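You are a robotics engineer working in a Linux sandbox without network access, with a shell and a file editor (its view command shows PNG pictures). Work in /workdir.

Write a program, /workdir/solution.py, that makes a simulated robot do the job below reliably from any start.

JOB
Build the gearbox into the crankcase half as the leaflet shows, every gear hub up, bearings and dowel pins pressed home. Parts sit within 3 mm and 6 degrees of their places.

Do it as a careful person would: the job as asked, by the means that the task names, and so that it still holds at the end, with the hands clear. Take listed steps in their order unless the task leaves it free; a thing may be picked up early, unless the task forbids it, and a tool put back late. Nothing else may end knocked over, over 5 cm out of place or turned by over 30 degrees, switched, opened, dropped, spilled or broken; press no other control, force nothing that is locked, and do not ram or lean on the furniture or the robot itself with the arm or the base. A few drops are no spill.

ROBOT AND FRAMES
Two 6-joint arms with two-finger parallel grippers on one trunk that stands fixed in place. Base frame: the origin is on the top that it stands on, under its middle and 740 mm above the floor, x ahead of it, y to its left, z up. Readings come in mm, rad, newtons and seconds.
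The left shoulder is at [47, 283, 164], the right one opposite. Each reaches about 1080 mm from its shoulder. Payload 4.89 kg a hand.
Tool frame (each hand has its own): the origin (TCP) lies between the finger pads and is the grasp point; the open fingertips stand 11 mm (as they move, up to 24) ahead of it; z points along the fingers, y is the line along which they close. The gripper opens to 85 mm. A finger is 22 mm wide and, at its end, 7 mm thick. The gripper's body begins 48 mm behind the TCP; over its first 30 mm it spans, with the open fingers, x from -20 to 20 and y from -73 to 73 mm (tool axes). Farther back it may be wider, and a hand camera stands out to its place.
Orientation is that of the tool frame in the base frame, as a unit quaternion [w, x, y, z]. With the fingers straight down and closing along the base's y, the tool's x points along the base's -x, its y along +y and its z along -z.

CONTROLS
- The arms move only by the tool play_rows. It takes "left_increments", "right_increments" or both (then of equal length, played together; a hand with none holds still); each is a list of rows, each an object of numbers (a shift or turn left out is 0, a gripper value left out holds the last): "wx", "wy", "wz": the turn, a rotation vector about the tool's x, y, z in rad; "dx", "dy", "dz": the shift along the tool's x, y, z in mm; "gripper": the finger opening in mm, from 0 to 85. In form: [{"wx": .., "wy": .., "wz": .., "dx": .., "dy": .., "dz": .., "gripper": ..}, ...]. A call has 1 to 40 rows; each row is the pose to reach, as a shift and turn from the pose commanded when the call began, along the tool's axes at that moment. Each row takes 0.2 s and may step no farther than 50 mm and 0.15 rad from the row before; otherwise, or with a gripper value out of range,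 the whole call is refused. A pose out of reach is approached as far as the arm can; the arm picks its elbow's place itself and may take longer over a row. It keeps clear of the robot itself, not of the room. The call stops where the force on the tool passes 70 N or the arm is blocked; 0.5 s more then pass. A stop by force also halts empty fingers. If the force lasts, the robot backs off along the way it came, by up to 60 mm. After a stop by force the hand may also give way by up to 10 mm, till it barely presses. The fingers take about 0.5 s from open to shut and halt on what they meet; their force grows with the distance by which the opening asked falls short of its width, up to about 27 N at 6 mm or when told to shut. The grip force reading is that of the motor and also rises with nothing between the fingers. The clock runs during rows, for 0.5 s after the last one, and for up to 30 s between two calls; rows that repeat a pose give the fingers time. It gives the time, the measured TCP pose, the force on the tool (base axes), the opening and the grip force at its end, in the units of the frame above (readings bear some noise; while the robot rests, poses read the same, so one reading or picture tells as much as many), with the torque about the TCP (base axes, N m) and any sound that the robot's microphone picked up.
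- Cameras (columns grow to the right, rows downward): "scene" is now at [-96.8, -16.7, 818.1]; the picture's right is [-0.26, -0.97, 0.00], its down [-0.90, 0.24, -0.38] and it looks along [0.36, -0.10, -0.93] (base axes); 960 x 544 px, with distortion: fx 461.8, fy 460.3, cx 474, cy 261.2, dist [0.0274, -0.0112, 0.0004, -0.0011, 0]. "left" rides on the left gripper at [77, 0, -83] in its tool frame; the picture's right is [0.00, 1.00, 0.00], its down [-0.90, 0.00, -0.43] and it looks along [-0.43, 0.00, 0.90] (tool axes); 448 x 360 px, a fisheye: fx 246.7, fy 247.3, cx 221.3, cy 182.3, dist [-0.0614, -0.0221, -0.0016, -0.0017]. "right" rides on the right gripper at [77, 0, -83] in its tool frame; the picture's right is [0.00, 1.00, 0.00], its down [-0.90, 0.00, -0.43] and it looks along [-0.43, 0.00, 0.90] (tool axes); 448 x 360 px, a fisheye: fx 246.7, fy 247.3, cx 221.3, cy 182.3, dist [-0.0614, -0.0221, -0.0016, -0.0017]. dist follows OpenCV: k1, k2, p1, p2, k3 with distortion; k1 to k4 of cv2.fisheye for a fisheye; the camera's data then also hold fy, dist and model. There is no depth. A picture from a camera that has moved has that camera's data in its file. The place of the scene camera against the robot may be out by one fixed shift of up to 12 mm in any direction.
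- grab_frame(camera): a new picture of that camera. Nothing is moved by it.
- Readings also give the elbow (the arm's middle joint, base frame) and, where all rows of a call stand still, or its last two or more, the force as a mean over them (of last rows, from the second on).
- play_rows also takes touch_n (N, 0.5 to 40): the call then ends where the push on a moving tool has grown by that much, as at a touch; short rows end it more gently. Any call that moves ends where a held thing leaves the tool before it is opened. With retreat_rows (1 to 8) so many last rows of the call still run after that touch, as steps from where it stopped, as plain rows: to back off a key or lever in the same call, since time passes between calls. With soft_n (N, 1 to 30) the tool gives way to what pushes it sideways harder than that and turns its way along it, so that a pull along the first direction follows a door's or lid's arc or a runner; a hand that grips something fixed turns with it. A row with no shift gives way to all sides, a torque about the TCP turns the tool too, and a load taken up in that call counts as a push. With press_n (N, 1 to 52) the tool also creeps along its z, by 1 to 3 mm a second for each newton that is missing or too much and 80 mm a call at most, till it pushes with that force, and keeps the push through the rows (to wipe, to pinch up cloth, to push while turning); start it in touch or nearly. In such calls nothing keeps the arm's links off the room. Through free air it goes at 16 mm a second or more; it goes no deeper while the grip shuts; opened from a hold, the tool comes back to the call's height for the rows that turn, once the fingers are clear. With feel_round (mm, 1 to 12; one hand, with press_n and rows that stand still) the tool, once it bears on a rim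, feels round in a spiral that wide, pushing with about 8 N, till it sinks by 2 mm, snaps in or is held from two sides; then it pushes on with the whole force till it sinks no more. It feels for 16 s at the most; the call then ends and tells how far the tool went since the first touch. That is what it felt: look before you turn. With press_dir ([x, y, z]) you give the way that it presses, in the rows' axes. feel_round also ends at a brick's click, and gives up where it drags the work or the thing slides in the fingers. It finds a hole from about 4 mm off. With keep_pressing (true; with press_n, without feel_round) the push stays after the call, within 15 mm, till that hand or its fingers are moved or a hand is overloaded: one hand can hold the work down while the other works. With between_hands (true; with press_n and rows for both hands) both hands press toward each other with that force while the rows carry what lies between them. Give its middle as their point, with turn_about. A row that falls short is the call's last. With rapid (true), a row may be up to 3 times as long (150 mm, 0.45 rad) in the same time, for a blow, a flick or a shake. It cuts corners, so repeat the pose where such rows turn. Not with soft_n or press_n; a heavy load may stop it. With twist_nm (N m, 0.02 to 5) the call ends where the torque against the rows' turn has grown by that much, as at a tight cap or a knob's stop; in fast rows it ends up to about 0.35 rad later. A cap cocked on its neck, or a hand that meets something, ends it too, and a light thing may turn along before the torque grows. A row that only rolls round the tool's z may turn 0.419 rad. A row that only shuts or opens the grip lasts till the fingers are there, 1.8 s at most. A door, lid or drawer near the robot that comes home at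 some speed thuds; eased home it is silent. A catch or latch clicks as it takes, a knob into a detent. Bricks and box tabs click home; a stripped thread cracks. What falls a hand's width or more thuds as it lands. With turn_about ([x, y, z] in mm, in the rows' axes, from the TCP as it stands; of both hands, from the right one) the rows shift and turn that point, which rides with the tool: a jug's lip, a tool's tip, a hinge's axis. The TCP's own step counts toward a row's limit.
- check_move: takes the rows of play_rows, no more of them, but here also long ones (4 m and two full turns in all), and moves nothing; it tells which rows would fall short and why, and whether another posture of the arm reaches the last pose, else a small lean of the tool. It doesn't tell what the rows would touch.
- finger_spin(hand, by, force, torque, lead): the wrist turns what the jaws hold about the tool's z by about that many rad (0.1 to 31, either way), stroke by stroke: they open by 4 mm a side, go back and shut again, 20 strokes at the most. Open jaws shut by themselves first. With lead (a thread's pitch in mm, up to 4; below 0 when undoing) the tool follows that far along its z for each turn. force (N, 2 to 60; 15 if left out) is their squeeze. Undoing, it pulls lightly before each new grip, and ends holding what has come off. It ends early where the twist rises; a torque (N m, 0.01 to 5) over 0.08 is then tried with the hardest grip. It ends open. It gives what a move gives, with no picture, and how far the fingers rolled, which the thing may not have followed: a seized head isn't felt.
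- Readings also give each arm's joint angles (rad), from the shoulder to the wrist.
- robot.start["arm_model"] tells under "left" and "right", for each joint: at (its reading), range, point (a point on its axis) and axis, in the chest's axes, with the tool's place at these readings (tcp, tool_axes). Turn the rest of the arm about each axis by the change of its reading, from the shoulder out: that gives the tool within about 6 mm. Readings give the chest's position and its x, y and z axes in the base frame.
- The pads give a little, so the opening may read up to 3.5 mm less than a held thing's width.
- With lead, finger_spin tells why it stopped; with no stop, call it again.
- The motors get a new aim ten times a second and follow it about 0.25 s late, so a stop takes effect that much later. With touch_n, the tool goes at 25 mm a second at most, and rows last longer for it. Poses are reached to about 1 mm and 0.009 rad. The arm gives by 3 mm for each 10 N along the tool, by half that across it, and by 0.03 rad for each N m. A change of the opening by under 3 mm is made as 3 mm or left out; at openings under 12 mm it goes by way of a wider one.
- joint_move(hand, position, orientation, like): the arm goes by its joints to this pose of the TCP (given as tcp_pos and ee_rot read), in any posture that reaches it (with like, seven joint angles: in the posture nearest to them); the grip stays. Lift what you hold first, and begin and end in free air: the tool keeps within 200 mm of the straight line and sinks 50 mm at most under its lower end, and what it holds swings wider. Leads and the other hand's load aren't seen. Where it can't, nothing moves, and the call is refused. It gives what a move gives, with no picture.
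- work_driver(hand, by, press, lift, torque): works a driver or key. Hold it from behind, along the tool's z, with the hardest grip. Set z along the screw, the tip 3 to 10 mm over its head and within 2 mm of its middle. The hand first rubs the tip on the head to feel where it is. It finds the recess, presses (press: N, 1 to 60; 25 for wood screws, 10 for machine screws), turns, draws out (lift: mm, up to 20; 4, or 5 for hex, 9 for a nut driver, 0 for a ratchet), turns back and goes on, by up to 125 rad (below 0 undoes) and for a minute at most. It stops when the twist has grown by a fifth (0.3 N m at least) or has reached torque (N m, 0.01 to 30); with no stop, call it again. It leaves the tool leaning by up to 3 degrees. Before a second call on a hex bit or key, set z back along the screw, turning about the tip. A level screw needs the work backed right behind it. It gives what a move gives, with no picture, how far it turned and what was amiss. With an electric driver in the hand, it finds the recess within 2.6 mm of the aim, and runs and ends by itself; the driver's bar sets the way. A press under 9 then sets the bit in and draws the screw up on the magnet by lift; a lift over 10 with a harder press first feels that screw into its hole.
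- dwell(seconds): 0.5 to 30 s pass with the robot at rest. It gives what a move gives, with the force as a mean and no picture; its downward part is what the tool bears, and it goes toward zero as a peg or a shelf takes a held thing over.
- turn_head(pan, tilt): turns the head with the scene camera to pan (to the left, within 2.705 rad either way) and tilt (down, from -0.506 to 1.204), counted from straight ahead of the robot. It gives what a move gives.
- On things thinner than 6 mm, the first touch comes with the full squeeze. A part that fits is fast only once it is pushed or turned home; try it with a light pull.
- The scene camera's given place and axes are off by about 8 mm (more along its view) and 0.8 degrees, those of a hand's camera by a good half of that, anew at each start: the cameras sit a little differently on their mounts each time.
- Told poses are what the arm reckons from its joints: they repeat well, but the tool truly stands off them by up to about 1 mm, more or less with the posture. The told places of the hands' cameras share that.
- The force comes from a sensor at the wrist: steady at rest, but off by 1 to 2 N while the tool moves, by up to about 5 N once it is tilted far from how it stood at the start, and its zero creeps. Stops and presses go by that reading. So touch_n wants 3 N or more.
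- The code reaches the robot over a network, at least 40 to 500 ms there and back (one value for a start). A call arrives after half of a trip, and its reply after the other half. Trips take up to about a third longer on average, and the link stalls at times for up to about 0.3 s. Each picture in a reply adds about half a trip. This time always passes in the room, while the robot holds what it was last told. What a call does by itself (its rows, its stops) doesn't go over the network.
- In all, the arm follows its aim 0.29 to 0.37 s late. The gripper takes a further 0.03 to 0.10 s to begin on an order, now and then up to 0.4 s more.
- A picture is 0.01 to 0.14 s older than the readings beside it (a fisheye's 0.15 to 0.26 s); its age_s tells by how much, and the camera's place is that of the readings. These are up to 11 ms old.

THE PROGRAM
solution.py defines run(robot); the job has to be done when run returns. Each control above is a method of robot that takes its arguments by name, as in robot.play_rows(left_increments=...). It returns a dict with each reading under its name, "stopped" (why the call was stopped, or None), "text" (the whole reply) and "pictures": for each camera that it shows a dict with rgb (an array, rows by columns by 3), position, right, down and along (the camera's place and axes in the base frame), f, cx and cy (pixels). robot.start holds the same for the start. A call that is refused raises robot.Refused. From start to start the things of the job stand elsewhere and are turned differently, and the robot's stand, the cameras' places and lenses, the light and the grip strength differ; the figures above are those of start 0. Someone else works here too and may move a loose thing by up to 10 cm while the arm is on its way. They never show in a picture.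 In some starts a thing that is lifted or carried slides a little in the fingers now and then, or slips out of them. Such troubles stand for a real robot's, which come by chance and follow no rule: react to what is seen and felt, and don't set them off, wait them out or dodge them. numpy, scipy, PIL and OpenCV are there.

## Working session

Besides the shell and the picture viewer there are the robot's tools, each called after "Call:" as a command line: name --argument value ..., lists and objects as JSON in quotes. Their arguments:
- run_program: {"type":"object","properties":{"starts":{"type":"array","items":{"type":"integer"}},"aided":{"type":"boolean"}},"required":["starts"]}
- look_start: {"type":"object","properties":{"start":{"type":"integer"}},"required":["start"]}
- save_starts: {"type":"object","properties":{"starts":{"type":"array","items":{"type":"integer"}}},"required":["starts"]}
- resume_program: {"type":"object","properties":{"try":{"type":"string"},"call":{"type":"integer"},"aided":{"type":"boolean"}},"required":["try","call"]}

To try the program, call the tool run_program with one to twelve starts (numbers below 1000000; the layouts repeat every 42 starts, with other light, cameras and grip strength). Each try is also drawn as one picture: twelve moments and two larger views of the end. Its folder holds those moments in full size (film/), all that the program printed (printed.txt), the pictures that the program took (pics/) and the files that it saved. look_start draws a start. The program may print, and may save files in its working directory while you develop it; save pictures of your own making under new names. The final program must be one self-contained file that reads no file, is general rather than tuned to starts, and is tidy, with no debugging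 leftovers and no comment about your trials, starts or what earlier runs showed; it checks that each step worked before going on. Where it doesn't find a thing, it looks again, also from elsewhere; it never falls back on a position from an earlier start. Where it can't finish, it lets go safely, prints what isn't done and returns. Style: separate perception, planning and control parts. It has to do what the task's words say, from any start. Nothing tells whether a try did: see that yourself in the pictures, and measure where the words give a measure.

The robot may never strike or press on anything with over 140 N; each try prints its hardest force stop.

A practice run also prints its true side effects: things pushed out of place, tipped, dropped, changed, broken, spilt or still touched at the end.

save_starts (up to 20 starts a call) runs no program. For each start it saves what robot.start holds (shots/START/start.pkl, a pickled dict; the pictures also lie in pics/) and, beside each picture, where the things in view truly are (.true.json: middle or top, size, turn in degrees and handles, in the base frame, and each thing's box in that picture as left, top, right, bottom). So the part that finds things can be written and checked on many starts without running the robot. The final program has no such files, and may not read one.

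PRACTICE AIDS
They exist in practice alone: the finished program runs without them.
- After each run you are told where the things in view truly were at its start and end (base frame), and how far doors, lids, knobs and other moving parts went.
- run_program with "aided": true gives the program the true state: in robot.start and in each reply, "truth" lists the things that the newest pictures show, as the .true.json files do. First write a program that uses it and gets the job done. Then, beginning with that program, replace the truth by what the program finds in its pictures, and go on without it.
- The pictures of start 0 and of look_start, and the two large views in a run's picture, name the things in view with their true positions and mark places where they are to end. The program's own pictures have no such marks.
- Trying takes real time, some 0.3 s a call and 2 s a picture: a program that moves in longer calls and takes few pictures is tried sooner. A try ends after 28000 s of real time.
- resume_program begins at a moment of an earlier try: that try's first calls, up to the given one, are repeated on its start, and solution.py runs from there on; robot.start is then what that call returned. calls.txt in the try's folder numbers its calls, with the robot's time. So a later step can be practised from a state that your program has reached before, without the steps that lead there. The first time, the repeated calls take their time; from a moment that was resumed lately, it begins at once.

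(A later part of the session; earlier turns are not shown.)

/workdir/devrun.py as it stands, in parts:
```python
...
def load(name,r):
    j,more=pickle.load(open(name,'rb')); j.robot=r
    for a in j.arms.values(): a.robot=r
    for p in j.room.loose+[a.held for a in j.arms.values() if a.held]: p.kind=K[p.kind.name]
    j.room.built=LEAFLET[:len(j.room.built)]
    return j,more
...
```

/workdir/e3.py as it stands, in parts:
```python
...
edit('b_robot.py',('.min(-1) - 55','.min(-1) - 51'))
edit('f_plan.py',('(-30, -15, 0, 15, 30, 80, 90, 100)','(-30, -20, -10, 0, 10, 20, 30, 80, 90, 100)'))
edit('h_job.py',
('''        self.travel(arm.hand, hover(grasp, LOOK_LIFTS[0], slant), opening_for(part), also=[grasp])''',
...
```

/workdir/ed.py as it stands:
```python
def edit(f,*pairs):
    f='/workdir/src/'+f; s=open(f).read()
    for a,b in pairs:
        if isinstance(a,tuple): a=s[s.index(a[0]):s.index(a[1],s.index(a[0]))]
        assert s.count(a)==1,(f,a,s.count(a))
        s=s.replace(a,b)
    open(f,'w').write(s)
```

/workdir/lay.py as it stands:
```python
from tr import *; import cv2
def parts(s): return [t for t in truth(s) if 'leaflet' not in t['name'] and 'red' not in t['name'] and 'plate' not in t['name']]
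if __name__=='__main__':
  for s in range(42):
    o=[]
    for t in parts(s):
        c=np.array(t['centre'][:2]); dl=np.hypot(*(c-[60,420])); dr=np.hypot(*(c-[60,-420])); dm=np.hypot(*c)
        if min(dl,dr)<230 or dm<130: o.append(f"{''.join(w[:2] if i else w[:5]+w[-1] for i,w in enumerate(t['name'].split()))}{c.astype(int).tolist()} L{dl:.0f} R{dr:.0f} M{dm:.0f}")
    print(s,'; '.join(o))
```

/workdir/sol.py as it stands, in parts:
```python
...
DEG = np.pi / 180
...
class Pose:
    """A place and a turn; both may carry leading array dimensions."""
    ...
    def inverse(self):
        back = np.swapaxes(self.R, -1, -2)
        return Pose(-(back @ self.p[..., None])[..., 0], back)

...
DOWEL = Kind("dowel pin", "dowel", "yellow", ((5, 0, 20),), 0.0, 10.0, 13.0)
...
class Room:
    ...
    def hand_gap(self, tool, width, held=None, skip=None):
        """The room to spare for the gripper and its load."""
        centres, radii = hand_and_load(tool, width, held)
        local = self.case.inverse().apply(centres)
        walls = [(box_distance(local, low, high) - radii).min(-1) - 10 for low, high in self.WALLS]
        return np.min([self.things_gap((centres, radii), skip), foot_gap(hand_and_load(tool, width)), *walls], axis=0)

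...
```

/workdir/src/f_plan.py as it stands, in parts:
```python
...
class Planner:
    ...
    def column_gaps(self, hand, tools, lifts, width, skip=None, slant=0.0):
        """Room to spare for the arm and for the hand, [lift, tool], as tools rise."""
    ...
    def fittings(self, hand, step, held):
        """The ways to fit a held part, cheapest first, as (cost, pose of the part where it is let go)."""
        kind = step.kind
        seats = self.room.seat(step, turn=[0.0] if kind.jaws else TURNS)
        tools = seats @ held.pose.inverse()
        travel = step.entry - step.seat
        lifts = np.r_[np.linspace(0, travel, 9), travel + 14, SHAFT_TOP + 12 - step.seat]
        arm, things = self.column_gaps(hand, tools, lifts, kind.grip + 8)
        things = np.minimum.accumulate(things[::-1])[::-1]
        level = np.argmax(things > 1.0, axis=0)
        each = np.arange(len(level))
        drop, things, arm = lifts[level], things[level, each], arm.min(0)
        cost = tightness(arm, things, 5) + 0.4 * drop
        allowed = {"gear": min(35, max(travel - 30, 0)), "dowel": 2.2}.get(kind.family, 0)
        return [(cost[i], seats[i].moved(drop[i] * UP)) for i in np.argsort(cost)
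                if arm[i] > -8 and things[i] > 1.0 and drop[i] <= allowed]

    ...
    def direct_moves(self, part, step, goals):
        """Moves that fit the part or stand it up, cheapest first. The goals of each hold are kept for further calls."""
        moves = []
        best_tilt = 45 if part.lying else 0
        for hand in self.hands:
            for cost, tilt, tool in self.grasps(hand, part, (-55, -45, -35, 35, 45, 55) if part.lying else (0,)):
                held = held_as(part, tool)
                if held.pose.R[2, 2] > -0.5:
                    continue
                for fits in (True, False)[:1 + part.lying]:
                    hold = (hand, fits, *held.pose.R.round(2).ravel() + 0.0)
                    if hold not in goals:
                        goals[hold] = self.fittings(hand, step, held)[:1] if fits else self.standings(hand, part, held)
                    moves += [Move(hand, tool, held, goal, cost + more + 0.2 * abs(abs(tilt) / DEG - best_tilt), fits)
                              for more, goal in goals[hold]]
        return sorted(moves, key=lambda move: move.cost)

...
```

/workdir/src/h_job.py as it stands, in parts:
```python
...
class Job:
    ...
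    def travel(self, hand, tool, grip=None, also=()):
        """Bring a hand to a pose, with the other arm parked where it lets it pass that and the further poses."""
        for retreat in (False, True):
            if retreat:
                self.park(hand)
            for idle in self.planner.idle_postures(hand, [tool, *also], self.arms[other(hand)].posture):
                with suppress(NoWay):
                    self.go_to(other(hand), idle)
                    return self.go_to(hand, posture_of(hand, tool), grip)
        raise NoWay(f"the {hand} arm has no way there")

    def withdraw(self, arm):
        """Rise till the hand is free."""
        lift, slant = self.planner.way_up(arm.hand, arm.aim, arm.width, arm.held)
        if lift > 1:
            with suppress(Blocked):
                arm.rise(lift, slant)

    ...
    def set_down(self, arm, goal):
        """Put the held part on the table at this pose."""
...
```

Call:
run_program --starts '[110,107]' --aided true

```text
start 110: the program ran to its end; ended at 1049 s after 608 calls; force stops 0; side effects: none; picture: runs/027_start110/film.png
truly, at the start (base frame, mm): smallest black gear middle [127.0, 243.0, 9.0], turned -84.0 degrees; largest silver gear middle [305.0, -514.0, 9.0], turned 80.0 degrees; small black gear middle [64.0, -68.0, 9.0], turned -175.0 degrees; large silver gear middle [95.0, -223.0, 9.0], turned -71.0 degrees; large black gear middle [365.0, -130.0, 9.0], turned -61.0 degrees; small silver gear middle [232.0, -359.0, 9.0], turned -37.0 degrees; largest black gear middle [97.0, 123.0, 9.0], turned -132.0 degrees; smallest silver gear middle [323.0, -235.0, 9.0], turned -143.0 degrees; wide shift fork middle [447.0, 153.0, 8.0], turned -14.0 degrees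; narrow shift fork middle [324.0, 68.0, 8.0], turned 156.0 degrees; shift drum middle [238.0, -269.0, 35.0], turned -55.0 degrees; small ball bearing middle [337.0, -36.0, 5.0], turned 8.0 degrees; large ball bearing middle [346.0, -334.0, 6.0], turned 16.0 degrees; dowel pin middle [245.0, 138.0, 5.0], turned -154.0 degrees; dowel pin middle [363.0, 208.0, 5.0], turned -50.0 degrees; gearbox leaflet middle [546.0, -117.0, 133.0], turned -91.0 degrees
truly, at the end (base frame, mm): smallest black gear middle [127.0, 243.0, 9.0], turned -84.0 degrees; largest silver gear middle [305.0, -514.0, 9.0], turned 80.0 degrees; small black gear middle [64.0, -68.0, 9.0], turned -175.0 degrees; large silver gear middle [95.0, -223.0, 9.0], turned -71.0 degrees; large black gear middle [365.0, -130.0, 9.0], turned -61.0 degrees; small silver gear middle [232.0, -359.0, 9.0], turned -37.0 degrees; largest black gear middle [97.0, 123.0, 9.0], turned -132.0 degrees; smallest silver gear middle [323.0, -235.0, 9.0], turned -143.0 degrees; wide shift fork middle [447.0, 153.0, 8.0], turned -14.0 degrees; narrow shift fork middle [324.0, 68.0, 8.0], turned 156.0 degrees; shift drum middle [238.0, -269.0, 35.0], turned -55.0 degrees; small ball bearing middle [337.0, -36.0, 5.0], turned 8.0 degrees; large ball bearing middle [387.0, -431.0, 6.0], turned 16.0 degrees; dowel pin middle [263.0, 148.0, 5.0], turned 164.0 degrees; dowel pin middle [363.0, 208.0, 5.0], turned -50.0 degrees; gearbox leaflet middle [546.0, -117.0, 133.0], turned -91.0 degrees

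start 107: the program ran to its end; ended at 206 s after 88 calls; force stops 0; side effects: gb dowel2 is still touched; picture: runs/027_start107/film.png
truly, at the start (base frame, mm): smallest black gear middle [172.0, 262.0, 9.0], turned 137.0 degrees; largest silver gear middle [421.0, -161.0, 9.0], turned 7.0 degrees; small black gear middle [479.0, 317.0, 9.0], turned -131.0 degrees; large silver gear middle [223.0, -17.0, 9.0], turned -90.0 degrees; large black gear middle [326.0, 40.0, 9.0], turned -126.0 degrees; small silver gear middle [211.0, -162.0, 9.0], turned -70.0 degrees; largest black gear middle [421.0, 405.0, 9.0], turned 1.0 degrees; smallest silver gear middle [175.0, 135.0, 9.0], turned -148.0 degrees; wide shift fork middle [482.0, 147.0, 8.0], turned -71.0 degrees; narrow shift fork middle [361.0, 542.0, 8.0], turned -30.0 degrees; shift drum middle [426.0, 225.0, 35.0], turned 28.0 degrees; small ball bearing middle [519.0, 550.0, 5.0], turned -39.0 degrees; large ball bearing middle [403.0, 32.0, 6.0], turned 37.0 degrees; dowel pin middle [546.0, 480.0, 5.0], turned 109.0 degrees; dowel pin middle [225.0, 524.0, 5.0], turned -128.0 degrees; gearbox leaflet middle [635.0, 209.0, 133.0], turned -89.0 degrees
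truly, at the end (base frame, mm): smallest black gear middle [172.0, 262.0, 9.0], turned 137.0 degrees; largest silver gear middle [421.0, -161.0, 9.0], turned 7.0 degrees; small black gear middle [479.0, 317.0, 9.0], turned -131.0 degrees; large silver gear middle [223.0, -17.0, 9.0], turned -90.0 degrees; large black gear middle [326.0, 40.0, 9.0], turned -126.0 degrees; small silver gear middle [211.0, -162.0, 9.0], turned -70.0 degrees; largest black gear middle [421.0, 405.0, 9.0], turned 1.0 degrees; smallest silver gear middle [175.0, 135.0, 9.0], turned -148.0 degrees; wide shift fork middle [482.0, 147.0, 8.0], turned -71.0 degrees; narrow shift fork middle [361.0, 542.0, 8.0], turned -30.0 degrees; shift drum middle [426.0, 225.0, 35.0], turned 28.0 degrees; small ball bearing middle [519.0, 550.0, 5.0], turned -39.0 degrees; large ball bearing middle [403.0, 32.0, 6.0], turned 37.0 degrees; dowel pin middle [546.0, 480.0, 5.0], turned 109.0 degrees; dowel pin middle [444.0, 489.0, 62.0], turned -77.0 degrees; gearbox leaflet middle [635.0, 209.0, 133.0], turned -89.0 degrees
CRASH
```

```bash
cd /workdir; grep -h "RESULT\|TROUBLE" runs/027_start110/log.txt | cut -c1-230;  grep -h "RESULT\|TROUBLE" runs/027_start107/log.txt | cut -c1-230; tail -32 runs/027_start107/log.txt | cut -c1-200
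```

```text
RESULT start (array([-0.3,  0.1, -0.4]), 1, 157.0)
RESULT dopi 0 FAIL 23 off [0. 0.] end [  0.1  -0.4 -11. ] stuck at -3.0 (array([-0.2, -0.1, -0.5]), 1, 157.0) !wiggle:-3.0 !stir:-3.1 !shove:-3.0 -> (array([0.5, 0.5, 0.2]), 1, 157.0)
RESULT dopi 1 FAIL 17 off [-0.8  1.2] end [ -1.2   1.7 -10. ] stuck at -0.5 (array([ 0.5,  0.2, -0.6]), 2, 157.0) !stir:-0.8 !wiggle:-1.5 !shove:-1.8 -> (array([-0.2,  0.1, -1.6]), 5, 153.0)
RESULT dopi 2 FAIL 17 off [ 0.4 -1.3] end [  0.4  -0.8 -11.1] stuck at -3.0 (array([-0.7,  0.4, -1.5]), 5, 153.0) !wiggle:-3.0 !stir:-3.0 !shove:-3.0 -> (array([-0.8, -0.3, -1.3]), 4, 152.0)
RESULT dopi 3 FAIL 17 off [ 1.1 -0.9] end [  0.3  -0.5 -11.2] stuck at -3.0 (array([-0.6,  0.1, -1.5]), 4, 152.0) !stir:-3.1 !wiggle:-3.1 !shove:-3.1 -> (array([-0.8,  0.6, -1.5]), 3, 151.0)
RESULT start (array([0.9, 0.4, 0.5]), 1, 55.0)
RESULT dopi 0 basic 1 off [-0. -0.] end [ -0.1   0.5 -13.7]  -> (array([ 0.2,  0.9, -0.5]), 2, 55.0)
RESULT dopi 1 basic 2 off [1.4 0. ] end [  0.4   0.5 -12.2]  -> (array([ 0.4,  0.6, -0.1]), 2, 55.0)
RESULT dopi 2 basic 2 off [ 0.2 -1.4] end [ -0.1  -0.2 -11.4]  -> (array([ 0.7,  0.7, -0.8]), 2, 55.0)
RESULT dopi 3 FAIL 24 off [0.6 1.2] end [ 0.3  1.5 -9.4] stuck at -0.4 (array([ 1.1,  0.2, -0.9]), 6, 55.0) !wiggle:-0.9 !stir:-1.1 !shove:-1.3 -> (array([ 0.4,  0.2, -1.6]), 8, 54.0)
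RESULT start (array([ 0.9, -0.5,  0.3]), 179, 175.0)
RESULT dopi 0 FAIL 20 off [-0.  0.] end [ -0.1  -1.  -10.8] stuck at -2.8 (array([ 0.4, -0.1,  0.6]), 179, 176.0) !stir:-2.7 !wiggle:-2.7 !shove:-2.6 -> (array([0.4, 0.3, 0.8]), 178, 176.0)
RESULT dopi 1 FAIL 14 off [ 1.2 -0.8] end [  1.3  -1.3 -10.8] stuck at -2.7 (array([1.1, 0.1, 0.1]), 179, 175.0) !wiggle:-2.6 !stir:-2.6 !shove:-2.6 -> (array([ 1.5,  0.2, -0.2]), 178, 175.0)
RESULT dopi 2 FAIL 20 off [1.4 0.3] end [  1.6  -0.7 -10.8] stuck at -2.6 (array([ 1.3, -0.3, -0.1]), 178, 175.0) !stir:-2.6 !wiggle:-2.7 !shove:-2.7 -> (array([ 1.5, -0.5, -0.3]), 178, 175.0)
RESULT dopi 3 FAIL 20 off [-0.8 -1.2] end [ -0.7  -1.4 -11.1] stuck at -2.9 (array([0.1, 0.8, 0.7]), 177, 176.0) !wiggle:-2.8 !stir:-2.8 !shove:-2.9 -> (array([0.7, 0.6, 0.2]), 177, 176.0)
RESULT start (array([-0.1,  0. , -0.2]), 178, 176.0)
RESULT dopi 0 FAIL 17 off [-0.  0.] end [ 0.4 -0.4 -9.2] stuck at -0.4 (array([ 0.3, -0. , -0.2]), 178, 175.0) !stir:-0.9 !wiggle:-1.4 !shove:-1.4 -> (array([-0.2,  0.1, -1. ]), 175, 175.0)
RESULT dopi 1 FAIL 17 off [ 0.9 -1.1] end [  1.7  -1.2 -10.3] stuck at -1.6 (array([ 0.1, -0.2, -1.7]), 174, 175.0) !wiggle:-1.9 !stir:-2.1 !shove:-2.3 -> (array([-0.6, -0.2, -1.9]), 172, 174.0)
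RESULT dopi 2 FAIL 23 off [1.4 0.2] end [  1.7  -0.9 -10.4] stuck at -2.4 (array([ 0.4,  0.3, -1.7]), 171, 175.0) !stir:-2.4 !wiggle:-2.4 !shove:-2.4 -> (array([ 0.1,  0.1, -2.8]), 170, 175.0)
RESULT dopi 3 FAIL 24 off [-1.3 -0.5] end [ -1.4  -0.5 -10.3] stuck at -2.0 (array([ 0.2, -0.4, -2.4]), 170, 175.0) !wiggle:-2.1 !stir:-2.3 !shove:-2.3 -> (array([-0. , -0.3, -2.6]), 171, 175.0)
RESULT start (array([-0.4,  0.2,  0.4]), 0, 17.0)
RESULT laba 0 basic 1 off [-0.  0.] end [  0.1   0.1 -15.8]  -> (array([-0.3,  0. , -0.3]), 0, 17.0)
RESULT laba 1 basic 1 off [-0.2 -1.4] end [  0.   -0.3 -15.6]  -> (array([-0.4,  0.3, -0.1]), 0, 17.0)
RESULT laba 2 basic 1 off [-1.4 -0.3] end [ -0.4  -0.4 -14.6]  -> (array([-0.6,  0.5, -0.1]), 1, 17.0)
RESULT laba 3 basic 1 off [-1.4  0.3] end [ -0.2  -0.  -15.4]  -> (array([-0.4,  0.1,  0.1]), 2, 16.0)
RESULT start (array([1.5, 0. , 0.8]), 2, 145.0)
RESULT dopi 0 FAIL 20 off [-0. -0.] end [ -0.1  -0.4 -10.8] stuck at -2.4 (array([0.9, 0.5, 0.7]), 3, 145.0) !stir:-2.4 !wiggle:-2.4 !shove:-2.3 -> (array([1. , 0.7, 0.7]), 2, 145.0)
RESULT dopi 1 FAIL 24 off [-0.9 -1.1] end [ -0.2  -0.3 -10.9] stuck at -2.4 (array([ 0.7, -0.3,  0.9]), 3, 145.0) !wiggle:-2.4 !stir:-2.4 !shove:-2.4 -> (array([ 0.6, -0.2,  0.9]), 3, 146.0)
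RESULT dopi 2 FAIL 24 off [0.1 1.4] end [ -0.6   0.  -10.6] stuck at -2.2 (array([0.9, 0.3, 1. ]), 3, 146.0) !stir:-2.2 !wiggle:-2.2 !shove:-2.2 -> (array([1.3, 0.2, 0.6]), 4, 146.0)
RESULT dopi 3 FAIL 23 off [0.2 1.4] end [ -0.4   0.2 -10.9] stuck at -2.4 (array([ 0.7, -0. ,  0.9]), 3, 146.0) !wiggle:-2.4 !stir:-2.4 !shove:-2.4 -> (array([ 1.2, -0. ,  0.3]), 3, 146.0)
RESULT start (array([0.8, 1.1, 0.5]), 179, -102.0)
RESULT dopi 0 basic 1 off [-0.  0.] end [ -0.3   0.1 -13.9]  -> (array([0.5, 1.1, 0.1]), 179, -102.0)
RESULT dopi 1 basic 1 off [-0.6 -1.3] end [ -0.6  -0.5 -14.1]  -> (array([-0.1,  0.9,  0.4]), 176, -103.0)
RESULT dopi 2 wiggle 7 off [-1.2  0.6] end [ -1.    0.7 -13.8] stuck at -0.7 (array([-0.2,  1. , -0.1]), 174, -103.0) -> (array([ 1.1,  0.3, -0.1]), 178, -110.0)
RESULT dopi 3 basic 2 off [-0.1  1.4] end [ -1.    0.7 -12.1]  -> (array([ 0.6,  0.3, -0.4]), 178, -111.0)
TROUBLE the right arm fell short
    except Trouble as e: print('TROUBLE',e); j.clear_hands()
  File "/workdir/sol.py", line 1555, in play
    stopped = self.send(batch, grip, options)
  File "/workdir/sol.py", line 1546, in send
    raise Blocked(f"the {self.hand} arm fell short")
sol.Blocked: the right arm fell short

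During handling of the above exception, another exception occurred:

Traceback (most recent call last):
  File "/workdir/devrun.py", line 102, in run
    try: extra=f(r)
               ~^^^
  File "/workdir/x2.py", line 54, in run
    except Trouble as e: print('TROUBLE',e); j.clear_hands()
                                             ~~~~~~~~~~~~~^^
  File "/workdir/sol.py", line 2070, in clear_hands
    self.put_back(arm)
    ~~~~~~~~~~~~~^^^^^
  File "/workdir/sol.py", line 1942, in put_back
    return self.set_down(arm, goal)
           ~~~~~~~~~~~~~^^^^^^^^^^^
  File "/workdir/sol.py", line 1929, in set_down
    if arm.line(tool.moved(5 * UP), 5.0, touch_n=4):
       ~~~~~~~~^^^^^^^^^^^^^^^^^^^^^^^^^^^^^^^^^^^^
  File "/workdir/sol.py", line 1582, in line
    return self.play([self.aim.toward(goal, share) for share in shares], grip, **options)
           ~~~~~~~~~^^^^^^^^^^^^^^^^^^^^^^^^^^^^^^^^^^^^^^^^^^^^^^^^^^^^^^^^^^^^^^^^^^^^^
  File "/workdir/sol.py", line 1555, in play
    stopped = self.send(batch, grip, options)
  File "/workdir/sol.py", line 1546, in send
    raise Blocked(f"the {self.hand} arm fell short")
sol.Blocked: the right arm fell short
```

```bash
cd /workdir; sed -n 95,150p src/b_robot.py; grep -n "case\|cal " runs/027_start110/log.txt | head -5
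```

```text
def hand_balls(width):
    """The gripper in detail, as balls (x, y, z, radius) in the tool's frame."""
    half, tip, balls = width / 2, fingertip(width), []
    for side in (-1, 1):
        for x in (-10, -5, 0, 5, 10):
            balls += [(x, side * (half + out), tip - back, 1) for out, back in
                      ((1, 1), (6, 1), (12, 6), (1, 12), (12, 14), (12, 24), (1, 24), (1, 36))]
        for share in np.linspace(0, 1, 4):
            y, z = (half + 20) * (1 - share) + 60 * share, (tip - 44) * (1 - share) - 66 * share
            balls += [(x, side * y, z, 10) for x in (-9, 9)]
        balls += [(x, side * (half + 14), tip - 33, 7) for x in (-7, 7)]
        balls += [(0, side * 55, -50, 19)] * bool(width > 50)
    balls += [(x, y, -58, 10) for x in (-18, 0, 18) for y in (-28, -14, 0, 14, 28)]
    balls += [(0, 0, -100, 39), (0, 0, -140, 39), (85, 0, -98, 21), (58, 0, -105, 18), (0, 0, -200, 41),
              (-44, -9, -97, 15), (-44, 9, -97, 15), (-44, 0, -112, 19)]
    return np.array(balls, float)


def finger_balls(tool, width):
    """Balls that cover the fingers in the hand camera's picture: centres and radii."""
    balls = hand_balls(width)
    balls = balls[balls[:, 2] > -70]
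    balls[:, 1] += 3 * np.sign(balls[:, 1]) * (balls[:, 2] > -40)
    return tool.apply(balls[:, :3]), balls[:, 3] + 3


def mast_balls():
    """The mast and the arms' feet as balls that cover them in a picture: centres and radii."""
    balls = [(0, 0, z, 54) for z in (0, 25)] + [(x, 0, z, 34) for x in range(-100, 55, 15) for z in (70, 95)]
    balls += [(-5 - 160 * share, 0, 100 + 750 * share, 24) for share in np.linspace(0, 0.7, 24)]
    foot = [(0, 0, z, 68) for z in (60, 100, 140, 184)] + [(x, y, 10, 14) for x, y, _ in circle(64, 30)]
    foot += [(x, y, 26, 34) for x, y, _ in circle(42, 12)]
    balls += [(SHOULDER_AT[0] + x, side * SHOULDER_AT[1] + y, z, radius) for x, y, z, radius in foot for side in (-1, 1)]
    balls = np.array(balls, float)
    return balls[:, :3], balls[:, 3]


def part_balls(part):
    """A held part as balls; its pose is given in the tool's frame."""
    kind = part.kind
    ring = circle(kind.radius - 4, 12)
    points = np.vstack([ring + z * UP for z in np.arange(4, kind.height, 12)])
    if kind.jaws:
        points = np.vstack([points, [(x, y, 4) for x, y in ((20, 0), (35, 0), (52, 17), (52, -17))]])
    return np.c_[part.pose.apply(points), np.full(len(points), 4.0)]


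def hand_and_load(tool, width, held=None):
    """The gripper and what it holds as balls in the room: centres and radii."""
    balls = hand_balls(width) if held is None else np.vstack([hand_balls(width), part_balls(held)])
    return tool.p[..., None, :] + balls[:, :3] @ np.swapaxes(tool.R, -1, -2), balls[:, 3]


def lowest(balls):
    centres, radii = balls
6:   case [ 198.5 -100.6    0. ] 0 leaflet [ 446. -123.    0.] 220.0
18:   cal left 5 [-3.  -3.9  0.8 -0.3 -0.2  0. ] [203.8 -92.9   0. ]
31:   cal right 5 [ 0.3  1.7 -3.1  0.   0.4 -0.5] [204.6 -91.8   0. ]
```

```bash
cd /workdir; cat > t14.py <<'EOF'
from devrun import *
shots,_=pickle.load(open('runs/027_start110/shots.pkl','rb'))
j,_=load('runs/027_start110/job_0.pkl',None)
print(j.room.case.p,j.room.case.yaw/DEG)
for i,s in enumerate(shots):
    if s['tag'].startswith('held dowel'):
        h=s['cam']; st=s['state']; w,x,y,z=st[h+'_ee_rot']; P=Pose(np.array(st[h+'_tcp_pos']),Rotation.from_quat([x,y,z,w]).as_matrix())
        L=j.room.case.inverse()@P
        print(i,s['call'],h,L.p,L.R[:,2].round(2),L.R[:,0].round(2),'gap',j.room.hand_gap(P,9.6).round(1))
EOF
python t14.py | head -40
```

```text
[204.6 -91.8   0. ] 0.22745570625305458
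22 56 right [-20.4 -83.8  83.9] [ 0.7 -0.2 -0.7] [-0.7  0.2 -0.7] gap 10.7
23 57 right [-20.4 -83.8  83.9] [ 0.7 -0.2 -0.7] [-0.7  0.2 -0.7] gap 10.7
24 70 right [-20.3 -83.7  72.7] [ 0.7 -0.2 -0.7] [-0.7  0.2 -0.7] gap -0.4
25 82 right [-20.4 -84.3  72.9] [ 0.7 -0.2 -0.7] [-0.7  0.2 -0.7] gap -0.3
26 90 right [-21.8 -82.2  75.3] [ 0.7 -0.2 -0.7] [-0.7  0.2 -0.7] gap 2.2
27 102 right [-21.7 -82.2  73.9] [ 0.7 -0.2 -0.7] [-0.7  0.2 -0.7] gap 0.9
28 110 right [-20.1 -84.4  72.8] [ 0.7 -0.2 -0.7] [-0.7  0.2 -0.7] gap -0.3
29 122 right [-20.1 -84.7  72.8] [ 0.7 -0.2 -0.7] [-0.7  0.2 -0.7] gap -0.3
30 130 right [-20.  -84.   72.7] [ 0.7 -0.2 -0.7] [-0.7  0.2 -0.7] gap -0.4
31 142 right [-20.2 -84.4  72.7] [ 0.7 -0.2 -0.7] [-0.7  0.2 -0.7] gap -0.5
34 165 left [  7.  104.3  84.1] [-0.2 -0.7 -0.7] [ 0.2  0.7 -0.7] gap 11.6
35 168 left [  7.  102.4  84.1] [-0.2 -0.7 -0.7] [ 0.2  0.7 -0.7] gap 11.2
36 171 left [  7.3 103.4  69.9] [-0.2 -0.7 -0.7] [ 0.2  0.7 -0.7] gap 0.4
37 176 left [  7.8 103.4  71.4] [-0.2 -0.7 -0.7] [ 0.2  0.7 -0.7] gap 1.8
38 181 left [  7.3 102.7  72.2] [-0.2 -0.7 -0.7] [ 0.2  0.7 -0.7] gap 2.2
39 196 left [  8.  105.3  75.2] [-0.2 -0.7 -0.7] [ 0.2  0.7 -0.7] gap 5.2
40 208 left [  7.8 104.4  74.2] [-0.2 -0.7 -0.7] [ 0.2  0.7 -0.7] gap 4.1
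43 232 right [-20.4 -84.4  84.1] [ 0.7 -0.2 -0.7] [-0.7  0.2 -0.7] gap 10.9
44 235 right [-21.1 -83.2  84. ] [ 0.7 -0.2 -0.7] [-0.7  0.2 -0.7] gap 10.7
45 245 right [-21.  -83.6  72.7] [ 0.7 -0.2 -0.7] [-0.7  0.2 -0.7] gap -0.5
46 257 right [-21.1 -83.9  72.9] [ 0.7 -0.2 -0.7] [-0.7  0.2 -0.7] gap -0.3
47 262 right [-20.1 -84.   72.9] [ 0.7 -0.2 -0.7] [-0.7  0.2 -0.7] gap -0.3
48 274 right [-19.7 -84.2  72.9] [ 0.7 -0.2 -0.7] [-0.7  0.2 -0.7] gap -0.3
49 285 right [-19.8 -83.7  72.8] [ 0.7 -0.2 -0.7] [-0.7  0.2 -0.7] gap -0.4
50 297 right [-19.4 -83.6  72.9] [ 0.7 -0.2 -0.7] [-0.7  0.2 -0.7] gap -0.3
51 308 right [-21.5 -84.4  72.6] [ 0.7 -0.2 -0.7] [-0.7  0.2 -0.7] gap -0.6
52 320 right [-21.7 -84.3  72.6] [ 0.7 -0.2 -0.7] [-0.7  0.2 -0.7] gap -0.6
55 342 right [-20.6 -84.3  83.1] [ 0.7 -0.2 -0.7] [-0.7  0.2 -0.7] gap 9.9
56 345 right [-22.4 -82.8  82.7] [ 0.7 -0.2 -0.7] [-0.7  0.2 -0.7] gap 9.5
57 352 right [-22.2 -82.8  74.8] [ 0.7 -0.2 -0.7] [-0.7  0.2 -0.7] gap 1.7
58 364 right [-22.  -83.   73.9] [ 0.7 -0.2 -0.7] [-0.7  0.2 -0.7] gap 0.8
59 372 right [-21.2 -83.9  73.6] [ 0.7 -0.2 -0.7] [-0.7  0.2 -0.7] gap 0.5
60 384 right [-20.7 -83.8  72.8] [ 0.7 -0.2 -0.7] [-0.7  0.2 -0.7] gap -0.2
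61 398 right [-20.3 -83.5  72.8] [ 0.7 -0.2 -0.7] [-0.7  0.2 -0.7] gap -0.3
62 410 right [-20.7 -83.5  72.7] [ 0.7 -0.2 -0.7] [-0.7  0.2 -0.7] gap -0.3
63 425 right [-23.8 -82.9  73.1] [ 0.7 -0.2 -0.7] [-0.7  0.2 -0.7] gap 0.0
64 437 right [-23.8 -83.1  72.8] [ 0.7 -0.2 -0.7] [-0.7  0.2 -0.7] gap -0.3
75 495 right [-19.7 -84.1  83.5] [ 0.7 -0.2 -0.7] [-0.7  0.2 -0.7] gap 10.3
76 498 right [-19.8 -84.   83.3] [ 0.7 -0.2 -0.7] [-0.7  0.2 -0.7] gap 10.1
```

```bash
cd /workdir; grep -n "" runs/027_start107/log.txt | sed -n 48,130p | grep -v "^[0-9]*:  File\|^[0-9]*:    [a-z~^]" | cut -c1-230
```

```text
48:   survey cpu 14
49:dumped job_0.pkl after call 40 t 104.6 cpu 20
50:dowel pin: right fit cost 2.9 at [223.7 523.1   5. ] drop 0.0 tilt 45 cpu 5 t 104.6
51:      [41] l n18 [238.6, 286.0, 591.9] F [0.0, -0.3, 0.1] w 85.3 t 115.4  
52:      [42] r n27 [240.2, 505.1, 102.8] F [0.2, 0.3, -0.8] w 28.1 t 122.2  
53:      [43] r n1 [235.9, 512.7, 101.4] F [0.5, 0.3, -0.9] w 28.1 t 123.4  
54:      [44] pic right #20
55:      [45] r n5 [238.6, 514.0, 58.4] F [0.2, 0.1, -0.3] w 28.1 t 126.1  
56:      [46] pic right #21
57:      [47] r n1 [238.8, 514.0, 58.1] F [0.5, 0.4, -0.2] w 28.1 t 128.0  
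58:      [48] r n1 [239.4, 513.2, 58.4] F [0.3, 0.8, -0.6] w 28.1 t 129.2  
59:   found 0.92 [-0.9 -0.1 -0. ] 0.1 grasp z 26.3 n 16
60:      [49] r n6t4 [240.2, 513.1, 30.4] F [0.5, 0.6, -0.4] w 28.1 t 131.4  
61:      [50] r n6t3 [240.1, 513.2, 24.0] F [0.1, 0.5, 0.1] w 28.1 t 133.7 TOUCH 
62:      [51] r n1 [240.0, 513.1, 25.5] F [0.3, 0.9, -0.6] w 28.1 t 134.9  
63:      [52] r n2 [240.0, 513.1, 25.8] F [0.1, 0.8, -0.7] w 9.9 t 136.4  
64:      [53] r n6 [239.9, 512.9, 100.5] F [0.6, 0.7, -1.4] w 9.9 t 138.6  
65:      [54] r n31 [300.1, 95.6, 102.4] F [0.2, 1.3, -0.1] w 9.9 t 146.1  
66:      [55] r n4t6 [301.1, 96.0, 84.5] F [0.1, 0.8, 0.2] w 9.9 t 147.9  
67:      [56] pic right #22
68:      [57] r n1 [301.4, 95.1, 84.7] F [0.1, 0.5, 0.0] w 9.9 t 149.7  
69:      [58] r n1 [302.2, 95.5, 84.8] F [0.2, 0.3, 0.1] w 9.9 t 150.9  
70:   inhand [-0.9 -0.6 -0.7] 178 0.0
71:      [59] pic right #23
72:RESULT start (array([0.8, 1.1, 0.5]), 179, -102.0)
73:      [60] r n1 [302.3, 95.4, 84.8] F [0.6, 0.5, -0.1] w 9.9 t 152.6  
74:      [61] r n8t10 [302.2, 95.6, 70.4] F [0.4, 0.8, 0.3] w 9.9 t 155.2  
75:      [62] pic right #24
76:RESULT dopi 0 basic 1 off [-0.  0.] end [ -0.3   0.1 -13.9]  -> (array([0.5, 1.1, 0.1]), 179, -102.0)
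77:      [63] r n4 [302.4, 95.6, 83.9] F [0.7, 0.8, -0.7] w 9.9 t 157.6  
78:      [64] r n1 [301.6, 94.5, 83.7] F [0.4, 0.9, -0.5] w 9.9 t 158.7  
79:      [65] r n8t10 [301.9, 95.0, 70.2] F [0.4, 0.7, 0.1] w 9.9 t 161.3  
80:      [66] pic right #25
81:RESULT dopi 1 basic 1 off [-0.6 -1.3] end [ -0.6  -0.5 -14.1]  -> (array([-0.1,  0.9,  0.4]), 176, -103.0)
82:      [67] r n4 [301.4, 94.4, 83.8] F [0.3, 0.8, -0.6] w 9.9 t 163.7  
83:      [68] r n1 [300.6, 96.3, 83.8] F [0.4, 0.6, -0.6] w 9.9 t 164.8  
84:      [69] r n8t10 [301.1, 96.2, 75.7] F [1.0, 0.8, 0.7] w 9.9 t 167.6 TOUCH 
85:      [70] r n2 [301.1, 96.1, 75.6] F [0.2, 0.5, 4.8] w 9.9 t 168.9  
86:      [71] pic right #26
87:      [72] r n1 [301.1, 96.0, 75.5] F [-0.7, -0.1, 7.0] w 9.9 t 170.7  
88:      [73] r n13 [302.0, 95.4, 74.8] F [3.0, -1.3, 4.9] w 9.9 t 174.2  
89:      [74] r n13 [301.2, 96.4, 72.2] F [3.6, 0.3, -1.7] w 9.9 t 177.9  
90:      [75] r n1t10 [301.5, 96.2, 70.5] F [1.3, 0.0, 0.0] w 9.9 t 179.0  
91:      [76] pic right #27
92:RESULT dopi 2 wiggle 7 off [-1.2  0.6] end [ -1.    0.7 -13.8] stuck at -0.7 (array([-0.2,  1. , -0.1]), 174, -103.0) -> (array([ 1.1,  0.3, -0.1]), 178, -110.0)
93:      [77] r n4 [300.6, 95.6, 84.0] F [0.4, 0.7, -0.8] w 9.6 t 181.4  
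94:      [78] r n1 [302.3, 96.4, 84.7] F [0.7, 0.8, -0.9] w 9.6 t 182.6  
95:      [79] r n8t10 [302.0, 96.6, 74.6] F [0.4, 0.5, 0.1] w 9.6 t 185.4 TOUCH 
96:      [80] r n2 [301.5, 96.2, 72.2] F [-0.9, -0.8, 0.7] w 9.6 t 186.8  
97:      [81] pic right #28
98:RESULT dopi 3 basic 2 off [-0.1  1.4] end [ -1.    0.7 -12.1]  -> (array([ 0.6,  0.3, -0.4]), 178, -111.0)
99:      [82] r n4 [301.6, 96.4, 84.6] F [0.3, 0.6, -0.6] w 9.6 t 189.2  
100:      [83] r n3 [301.8, 96.5, 103.9] F [0.6, 0.8, -0.4] w 9.6 t 190.8  
101:      [84] r n29 [427.2, 483.3, 103.1] F [0.8, -0.4, 1.2] w 9.6 t 198.3  
102:      [85] r n15t4 [428.4, 483.3, 85.7] F [0.9, 0.4, 1.5] w 9.6 t 200.3  !!SHORT row 5 (row 5: the arm would meet the robot's body; short by 6.0 mm and 0.0 rad) 
103:TROUBLE the right arm fell short
104:      [86] r n3 [427.3, 483.3, 101.9] F [0.7, 0.0, 0.8] w 9.6 t 201.9  
105:      [87] r n3 [427.4, 484.4, 102.2] F [0.9, 0.0, 1.0] w 9.6 t 203.7  
106:      [88] r n15t4 [427.4, 484.2, 83.0] F [1.1, 0.1, 1.7] w 9.6 t 205.7  !!SHORT row 5 (row 5: the arm would meet the robot's body; short by 4.0 mm and 0.0 rad) 
107:Traceback (most recent call last):
116:           ~~~~~~~~~~~~~^^^^^^^^^^^
119:       ~~~~~~~~^^^^^^^^^^^^^^^^^^^^^^^^^^^^^^^^^^^^
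122:           ~~~~~~~~~^^^^^^^^^^^^^^^^^^^^^^^^^^^^^^^^^^^^^^^^^^^^^^^^^^^^^^^^^^^^^^^^^^^^^
127:sol.Blocked: the right arm fell short
128:
129:During handling of the above exception, another exception occurred:
130:
```

```bash
cd /workdir; python - <<'EOF'
from ed import edit
edit('f_plan.py',
("""        arm, things = self.column_gaps(hand, tools, lifts, kind.grip + 8)
        things = np.minimum.accumulate(things[::-1])[::-1]
""","""        arm, things = np.min([self.column_gaps(hand, tools, lifts, kind.grip + spare) for spare in (0, 8)], axis=0)
        things = np.minimum.accumulate(things[::-1])[::-1]
"""),
('"dowel": 2.2}','"dowel": 4.3}'),
("best_tilt = 45 if part.lying else 0","best_tilt = (50 if part.kind is DOWEL else 45) * part.lying"))
edit('h_job.py',
("""                with suppress(NoWay):
                    return self.set_down(arm, goal)
""","""                with suppress(NoWay, Blocked):
                    return self.set_down(arm, goal)
                self.withdraw(arm)
"""))
EOF
python build.py; cat t6.py; grep -c "slipped\|not in its place" runs/*/log.txt runs/*/printed.txt 2>/dev/null | grep -v ":0"
```

```text
from devrun import *; from tr import *; import time,sys
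from lay import parts
C=pickle.load(open('cases.pkl','rb'))
def room_of(s):
    r=Room(level_pose(*C[s][0][:2])); r.loose=[part_of(t) for t in parts(s)]+[Part(BLOCK,r.case@level_pose(195,165))]
    for t in truth(s):
        if 'gearbox leaf' in t['name']: r.leaflet_from_case=r.case.inverse()@level_pose(*t['centre'][:2],(t['yaw']+90)*DEG)@level_pose(-96,0); r.leaflet_half=220
    return r
if __name__=='__main__':
  for s in map(int,sys.argv[1:]):
    r=room_of(s); P=Planner(r); o=[]; t=time.time()
    P.hands=[h for h in HANDS if len(P.views_round(h,r.case.apply(CASE_MIDDLE),5))>=3]
    for st in LEAFLET:
        ps=[p for p in r.loose if p.kind is st.kind]
        if not ps: o.append('?'); r.built.append(st); continue
        p,m=min(((p,P.best_move(p,st,[])) for p in ps),key=lambda c:c[1].cost if c[1] else 1e9)
        if m is None: o.append('[NONE '+short(st.kind)+']')
        else:
            o.append(f"{m.hand[0]}{m.cost:.0f}" if m.fits else f"[{short(st.kind)} {m.hand[0]}{m.cost:.0f}{'s'*(m.slant>0)}{'U'*bool(p.lying and m.goal.R[2,2]>.9)}]")
            if m.fits and m.goal.p[2]>st.seat+(11 if st.seat<27 and st.kind.family=='gear' else 0): o[-1]+=f"+{m.goal.p[2]-st.seat:.0f}"
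            if m.fits:
                tool=m.goal@m.held.pose.inverse(); w=2*st.kind.bore+(6 if st.pressed else 4) if st.kind.bore else 0.
                pr=P.presses(st,w,m.hand,tool)
                if not pr: o[-1]+='(NOPRESS)'
                elif st.kind is not DOWEL and (pr[0][0]!=m.hand or norm(to_rotvec(tool.R.T@pr[0][1].R))>0.05): o[-1]+='(~)'
        r.loose.remove(p); r.built.append(st)
    print(s,C[s][0][:2].round(),''.join(h[0] for h in P.hands),' '.join(o),round(time.time()-t),flush=True)
runs/018_start15/log.txt:1
runs/020_start21/log.txt:2
runs/020_start4/log.txt:3
runs/023_start47/log.txt:1
runs/023_start69/log.txt:1
runs/023_start75/log.txt:2
runs/023_start76/log.txt:2
runs/023_start80/log.txt:1
runs/023_start81/log.txt:4
runs/023_start82/log.txt:2
runs/025_start102/log.txt:1
runs/024_start101/printed.txt:3
runs/024_start103/printed.txt:1
runs/024_start105/printed.txt:1
```

```bash
cd /workdir; (python t6.py $(seq 0 2 41) > o1.txt & python t6.py $(seq 1 2 41) > o2.txt; wait); sort -n o1.txt o2.txt | cut -c1-220
```

```text
Still running in the background as job /tmp/bash_jobs.1000/8333f72db4bd (pid 8686).
```

```bash
cd /workdir; for r in 018_start15 020_start21 020_start4 025_start102; do echo == $r; grep -B4 "slipped\|not in its place" runs/$r/log.txt | cut -c1-200; done; grep TRAVEL_FLOOR src/b_robot.py | head -2
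```

```text
== 018_start15
      [400] l n1 [330.5, 159.0, 112.2] F [-11.9, -3.7, 22.8] w 31.6 t 748.9  
      [401] l n4t4 [332.1, 160.6, 118.7] F [0.5, 0.6, -3.4] w 31.6 t 750.4  
      [402] l n6t4 [331.9, 160.9, 113.2] F [0.2, 0.2, -2.6] w 31.6 t 752.3 TOUCH 
   proud -3.4 [ 12.1   3.9 -25.4]
the shift drum is not in its place; trying again
== 020_start21
      [292] l n6t3 [322.4, 301.6, 33.3] F [0.0, -0.1, 0.8] w 26.4 t 563.8 TOUCH 
      [293] l n1 [322.6, 301.4, 34.0] F [-0.3, -0.3, 0.0] w 26.4 t 564.8  
      [294] l n2 [322.6, 301.4, 34.0] F [0.1, -0.5, 0.1] w 21.4 t 566.2  
      [295] l n6 [322.4, 301.5, 108.3] F [-0.1, -0.1, -0.6] w 0.0 t 568.1 !!STOP stopped in row 6 (left hand): the held thing left the tool; the commanded pose is now the measured one 
the largest black gear has slipped out; trying again
--
      [413] l n3t3 [309.5, 33.8, 27.5] F [0.4, -1.1, -3.5] w 50.2 t 776.5  
      [414] l n2 [309.6, 33.8, 27.6] F [0.3, -0.7, -3.6] w 38.9 t 778.5  
      [415] l n6 [309.7, 33.8, 102.3] F [0.2, -1.0, -5.2] w 38.9 t 780.5  
      [416] l n18 [312.1, -64.3, 103.4] F [-0.8, 0.2, -1.9] w 0.0 t 784.9 !!STOP stopped in row 18 (left hand): the held thing left the tool; the commanded pose is now the measured one 
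the large ball bearing has slipped out; trying again
== 020_start4
      [166] l n2 [239.8, 114.7, 32.3] F [2.5, -1.1, 0.9] w 18.0 t 316.0  
      [167] l n6 [239.5, 115.1, 107.4] F [2.2, -1.7, -0.2] w 18.0 t 318.2  
      [168] l n5 [203.1, 44.2, 107.1] F [2.4, -1.1, 0.0] w 18.0 t 319.9  
      [169] l n14t4 [203.6, 44.2, 41.9] F [2.2, -1.8, 0.8] w 0.0 t 323.6 TOUCH 
the wide shift fork has slipped out; trying again
--
      [271] l n6t4 [390.3, 352.8, 34.5] F [-0.3, 0.5, -0.1] w 27.2 t 499.9  
      [272] l n3t3 [390.2, 352.8, 30.5] F [0.1, -0.2, 0.1] w 27.2 t 501.3  
      [273] l n2 [390.2, 352.8, 30.4] F [0.2, -0.5, -0.1] w 17.3 t 502.6  
      [274] l n6 [390.3, 352.8, 100.1] F [-0.1, 0.2, -0.8] w 0.0 t 504.3 !!STOP stopped in row 6 (left hand): the held thing left the tool; the commanded pose is now the measured one 
the narrow shift fork has slipped out; trying again
--
      [347] l n1 [299.9, 647.5, 33.8] F [-0.3, -0.1, -0.1] w 25.9 t 617.0  
      [348] l n2 [299.9, 647.4, 34.3] F [-0.4, -0.4, -0.2] w 21.2 t 618.4  
      [349] l n6 [299.9, 647.6, 109.8] F [-0.6, 0.0, -2.1] w 21.2 t 620.3  
      [350] l n22 [302.9, 233.7, 154.6] F [-0.3, -0.1, -0.2] w 0.0 t 625.6 !!STOP stopped in row 22 (left hand): the held thing left the tool; the commanded pose is now the measured one 
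the largest black gear has slipped out; trying again
== 025_start102
      [360] l n6t4 [486.6, 190.7, 34.6] F [0.4, 0.3, -0.3] w 27.6 t 762.9  
      [361] l n3t3 [486.6, 190.6, 30.2] F [0.4, 0.0, -0.1] w 27.6 t 764.4  
      [362] l n2 [486.6, 190.6, 30.4] F [0.1, 0.3, -0.2] w 17.2 t 765.9  
      [363] l n6 [486.2, 190.9, 100.0] F [0.7, 0.3, -0.5] w 0.0 t 767.7 !!STOP stopped in row 6 (left hand): the held thing left the tool; the commanded pose is now the measured one 
TROUBLE the wide shift fork has slipped out
TRAVEL_FLOOR = 72.0                           # hands travel above the tallest loose part, wherever it may stand
        return SHAFT_TOP + 10 if -60 < x < 130 and abs(y) < 65 else TRAVEL_FLOOR + 3
```

```bash
cd /workdir; grep -h "DROP\|GIVEN UP\|VERDICT" runs/02[1-3]_start*/log.txt | sed 's/array//g' | cut -c1-170
```

```text
VERDICT ok
   DROP over largest black gear tcp [ -0.1  26.6 154.9] [(([ 0.5, 26.2, 86. ]), 0, -85.0)]
   DROP over smallest silver gear tcp [  0.6 -25.9 155.5] [(([  0.5, -25.8,  86. ]), 0, -45.0)]
   DROP over dowel pin tcp [ -11.4 -111.7   99. ] [(([-14.5, -70.8,  32. ]), 180, -67.0), (([ 0.5, 83.2, 50. ]), 180, 53.0)]
GIVEN UP dowel pin the dowel pin is not to be found
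VERDICT ['XSbl:unseen', 'smbl:unseen', 'dopi:[-14.4  20.6 -18. ] 180 -67.0']
VERDICT ['XSbl:[-88.9 294.4 -25.5] 0 -82.0', 'XLsi:[  78.9 -370.1  -25.5] 0 48.0', 'smbl:[-78.9 -79.6 -42.5] 0 -76.0', 'lasi:[ -95.1 -157.1  -42.5] 0 -54.0', 'wish:[108.8
VERDICT ['XSbl:unseen', 'smbl:unseen', 'wish:unseen', 'shdr:[ 1.1 -1.9  0. ] 0 12.0', 'dopi:[ 2.4 -0.5  0. ] 0 32.0', 'dopi:[  1.  174.1   0. ] 0 32.0']
   DROP lift smallest silver gear tcp [ 128.7 -221.   108.6] [(([ 130.7, -221.7,    9. ]), 0, -52.0)]
   DROP over small ball bearing tcp [ -0.   26.3 146.8] [(([  0.7,  26.3, 101. ]), 0, -119.0)]
VERDICT ok
   DROP mid largest silver gear tcp [ 24.3 -36.6 158.6] [(([111.8, -80.7,   9. ]), 0, -167.0)]
   DROP over wide shift fork tcp [ 44.9  -0.2 150.5] [(([44.8,  1.3, 36. ]), 90, -84.0)]
GIVEN UP wide shift fork the wide shift fork is not to be found
   DROP low narrow shift fork tcp [ 45.6  -0.2 147.5] [(([25.8, 11.3, 90. ]), 21, 150.0)]
   DROP low largest black gear tcp [ -0.4  25.5 150.2] [(([ 0.8, 25.3, 91. ]), 4, 180.0)]
VERDICT ['XSbl:unseen', 'wish:[ 19.6  13.3 -25. ] 90 -84.0', 'nash:[1.6 0.5 7. ] 1 146.0', 'XLbl:[ 0.7 -0.9  5.5] 1 180.0', 'XSsi:[-116.2 -114.4  -76.5] 0 58.0', 'shdr:[-
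   DROP over smallest silver gear tcp [ -0.3 -26.6 154.4] [(([  1.3, -27.1,  86. ]), 0, 10.0)]
   DROP over shift drum tcp [ 75.6   0.4 183.8] [(([76.3, -0.1, 58. ]), 0, 48.0)]
   DROP over small ball bearing tcp [ -0.1  26.3 146.5] [(([-65.7,  41.9,   5. ]), 180, -35.0)]
   DROP over dowel pin tcp [  0.4 104.9 101.8] [(([109.3,  62.9,   5. ]), 90, -110.0), (([19.3, 56.9, 27. ]), 90, -127.0)]
   DROP lift smallest silver gear tcp [ 181.6 -319.6  108.2] [(([ 183.7, -321.2,    9. ]), 0, -8.0)]
   DROP low shift drum tcp [ 74.6   0.1 106.5] [(([74.7, -0.2, 58. ]), 1, -24.0)]
GIVEN UP shift drum the shift drum could not be fitted
   DROP over small ball bearing tcp [  0.5  26.4 147.1] [(([ -0.3,  26.8, 109. ]), 13, -47.0)]
   DROP mid large ball bearing tcp [ 88.2 -76.9 169.5] [(([104.7, -91.2,   6. ]), 0, -58.0)]
   DROP over dowel pin tcp [ -0.  -91.6 111.9] []
GIVEN UP dowel pin the dowel pin is not to be found
   DROP over smallest silver gear tcp [  0.  -26.2 154.3] [(([ -0.1, -26. ,  86. ]), 0, 97.0)]
   DROP low shift drum tcp [ 75.3  -0.3 107.2] [(([74.9, -0. , 58. ]), 0, 154.0)]
   DROP lift small ball bearing tcp [-19.8 199.9 100.7] [(([-19.1, 200. ,   5. ]), 0, -51.0)]
   DROP lift shift drum tcp [192.3 -18.  138. ] [(([194.1, -19.4,  35. ]), 0, -158.0)]
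   DROP lift small ball bearing tcp [-25.9 149.5 101.2] [(([-26.9, 150.6,   5. ]), 0, 128.0)]
   DROP mid large ball bearing tcp [ 174.3 -269.1  131.6] [(([ 182.1, -336.4,    6. ]), 0, -66.0)]
   DROP over dowel pin tcp [ 10.2 103.4 101.4] [(([-18.9,  54.6,  27. ]), 90, 25.0), (([134.1, 381.6,   5. ]), 90, -85.0)]
VERDICT ['XSbl:unseen', 'smbl:unseen', 'labl:unseen', 'dopi:[-19.3 146.  -23. ] 90 25.0']
   DROP mid large silver gear tcp [-106.8 -104.1  171.9] [(([-143.1, -139.5,    9. ]), 0, -18.0)]
   DROP over small silver gear tcp [  0.1 -26.2 155.7] [(([ -0.1, -25.5,  69. ]), 0, -39.0)]
VERDICT ['XSbl:unseen', 'smbl:unseen', 'labl:unseen', 'XSsi:[ 33.7 -30.3 -24.5] 146 147.0', 'shdr:[ -19.7 -183.1  -23. ] 0 146.0', 'smba:[ 22.1 206.2 -95. ] 0 4.0', 'laba
```

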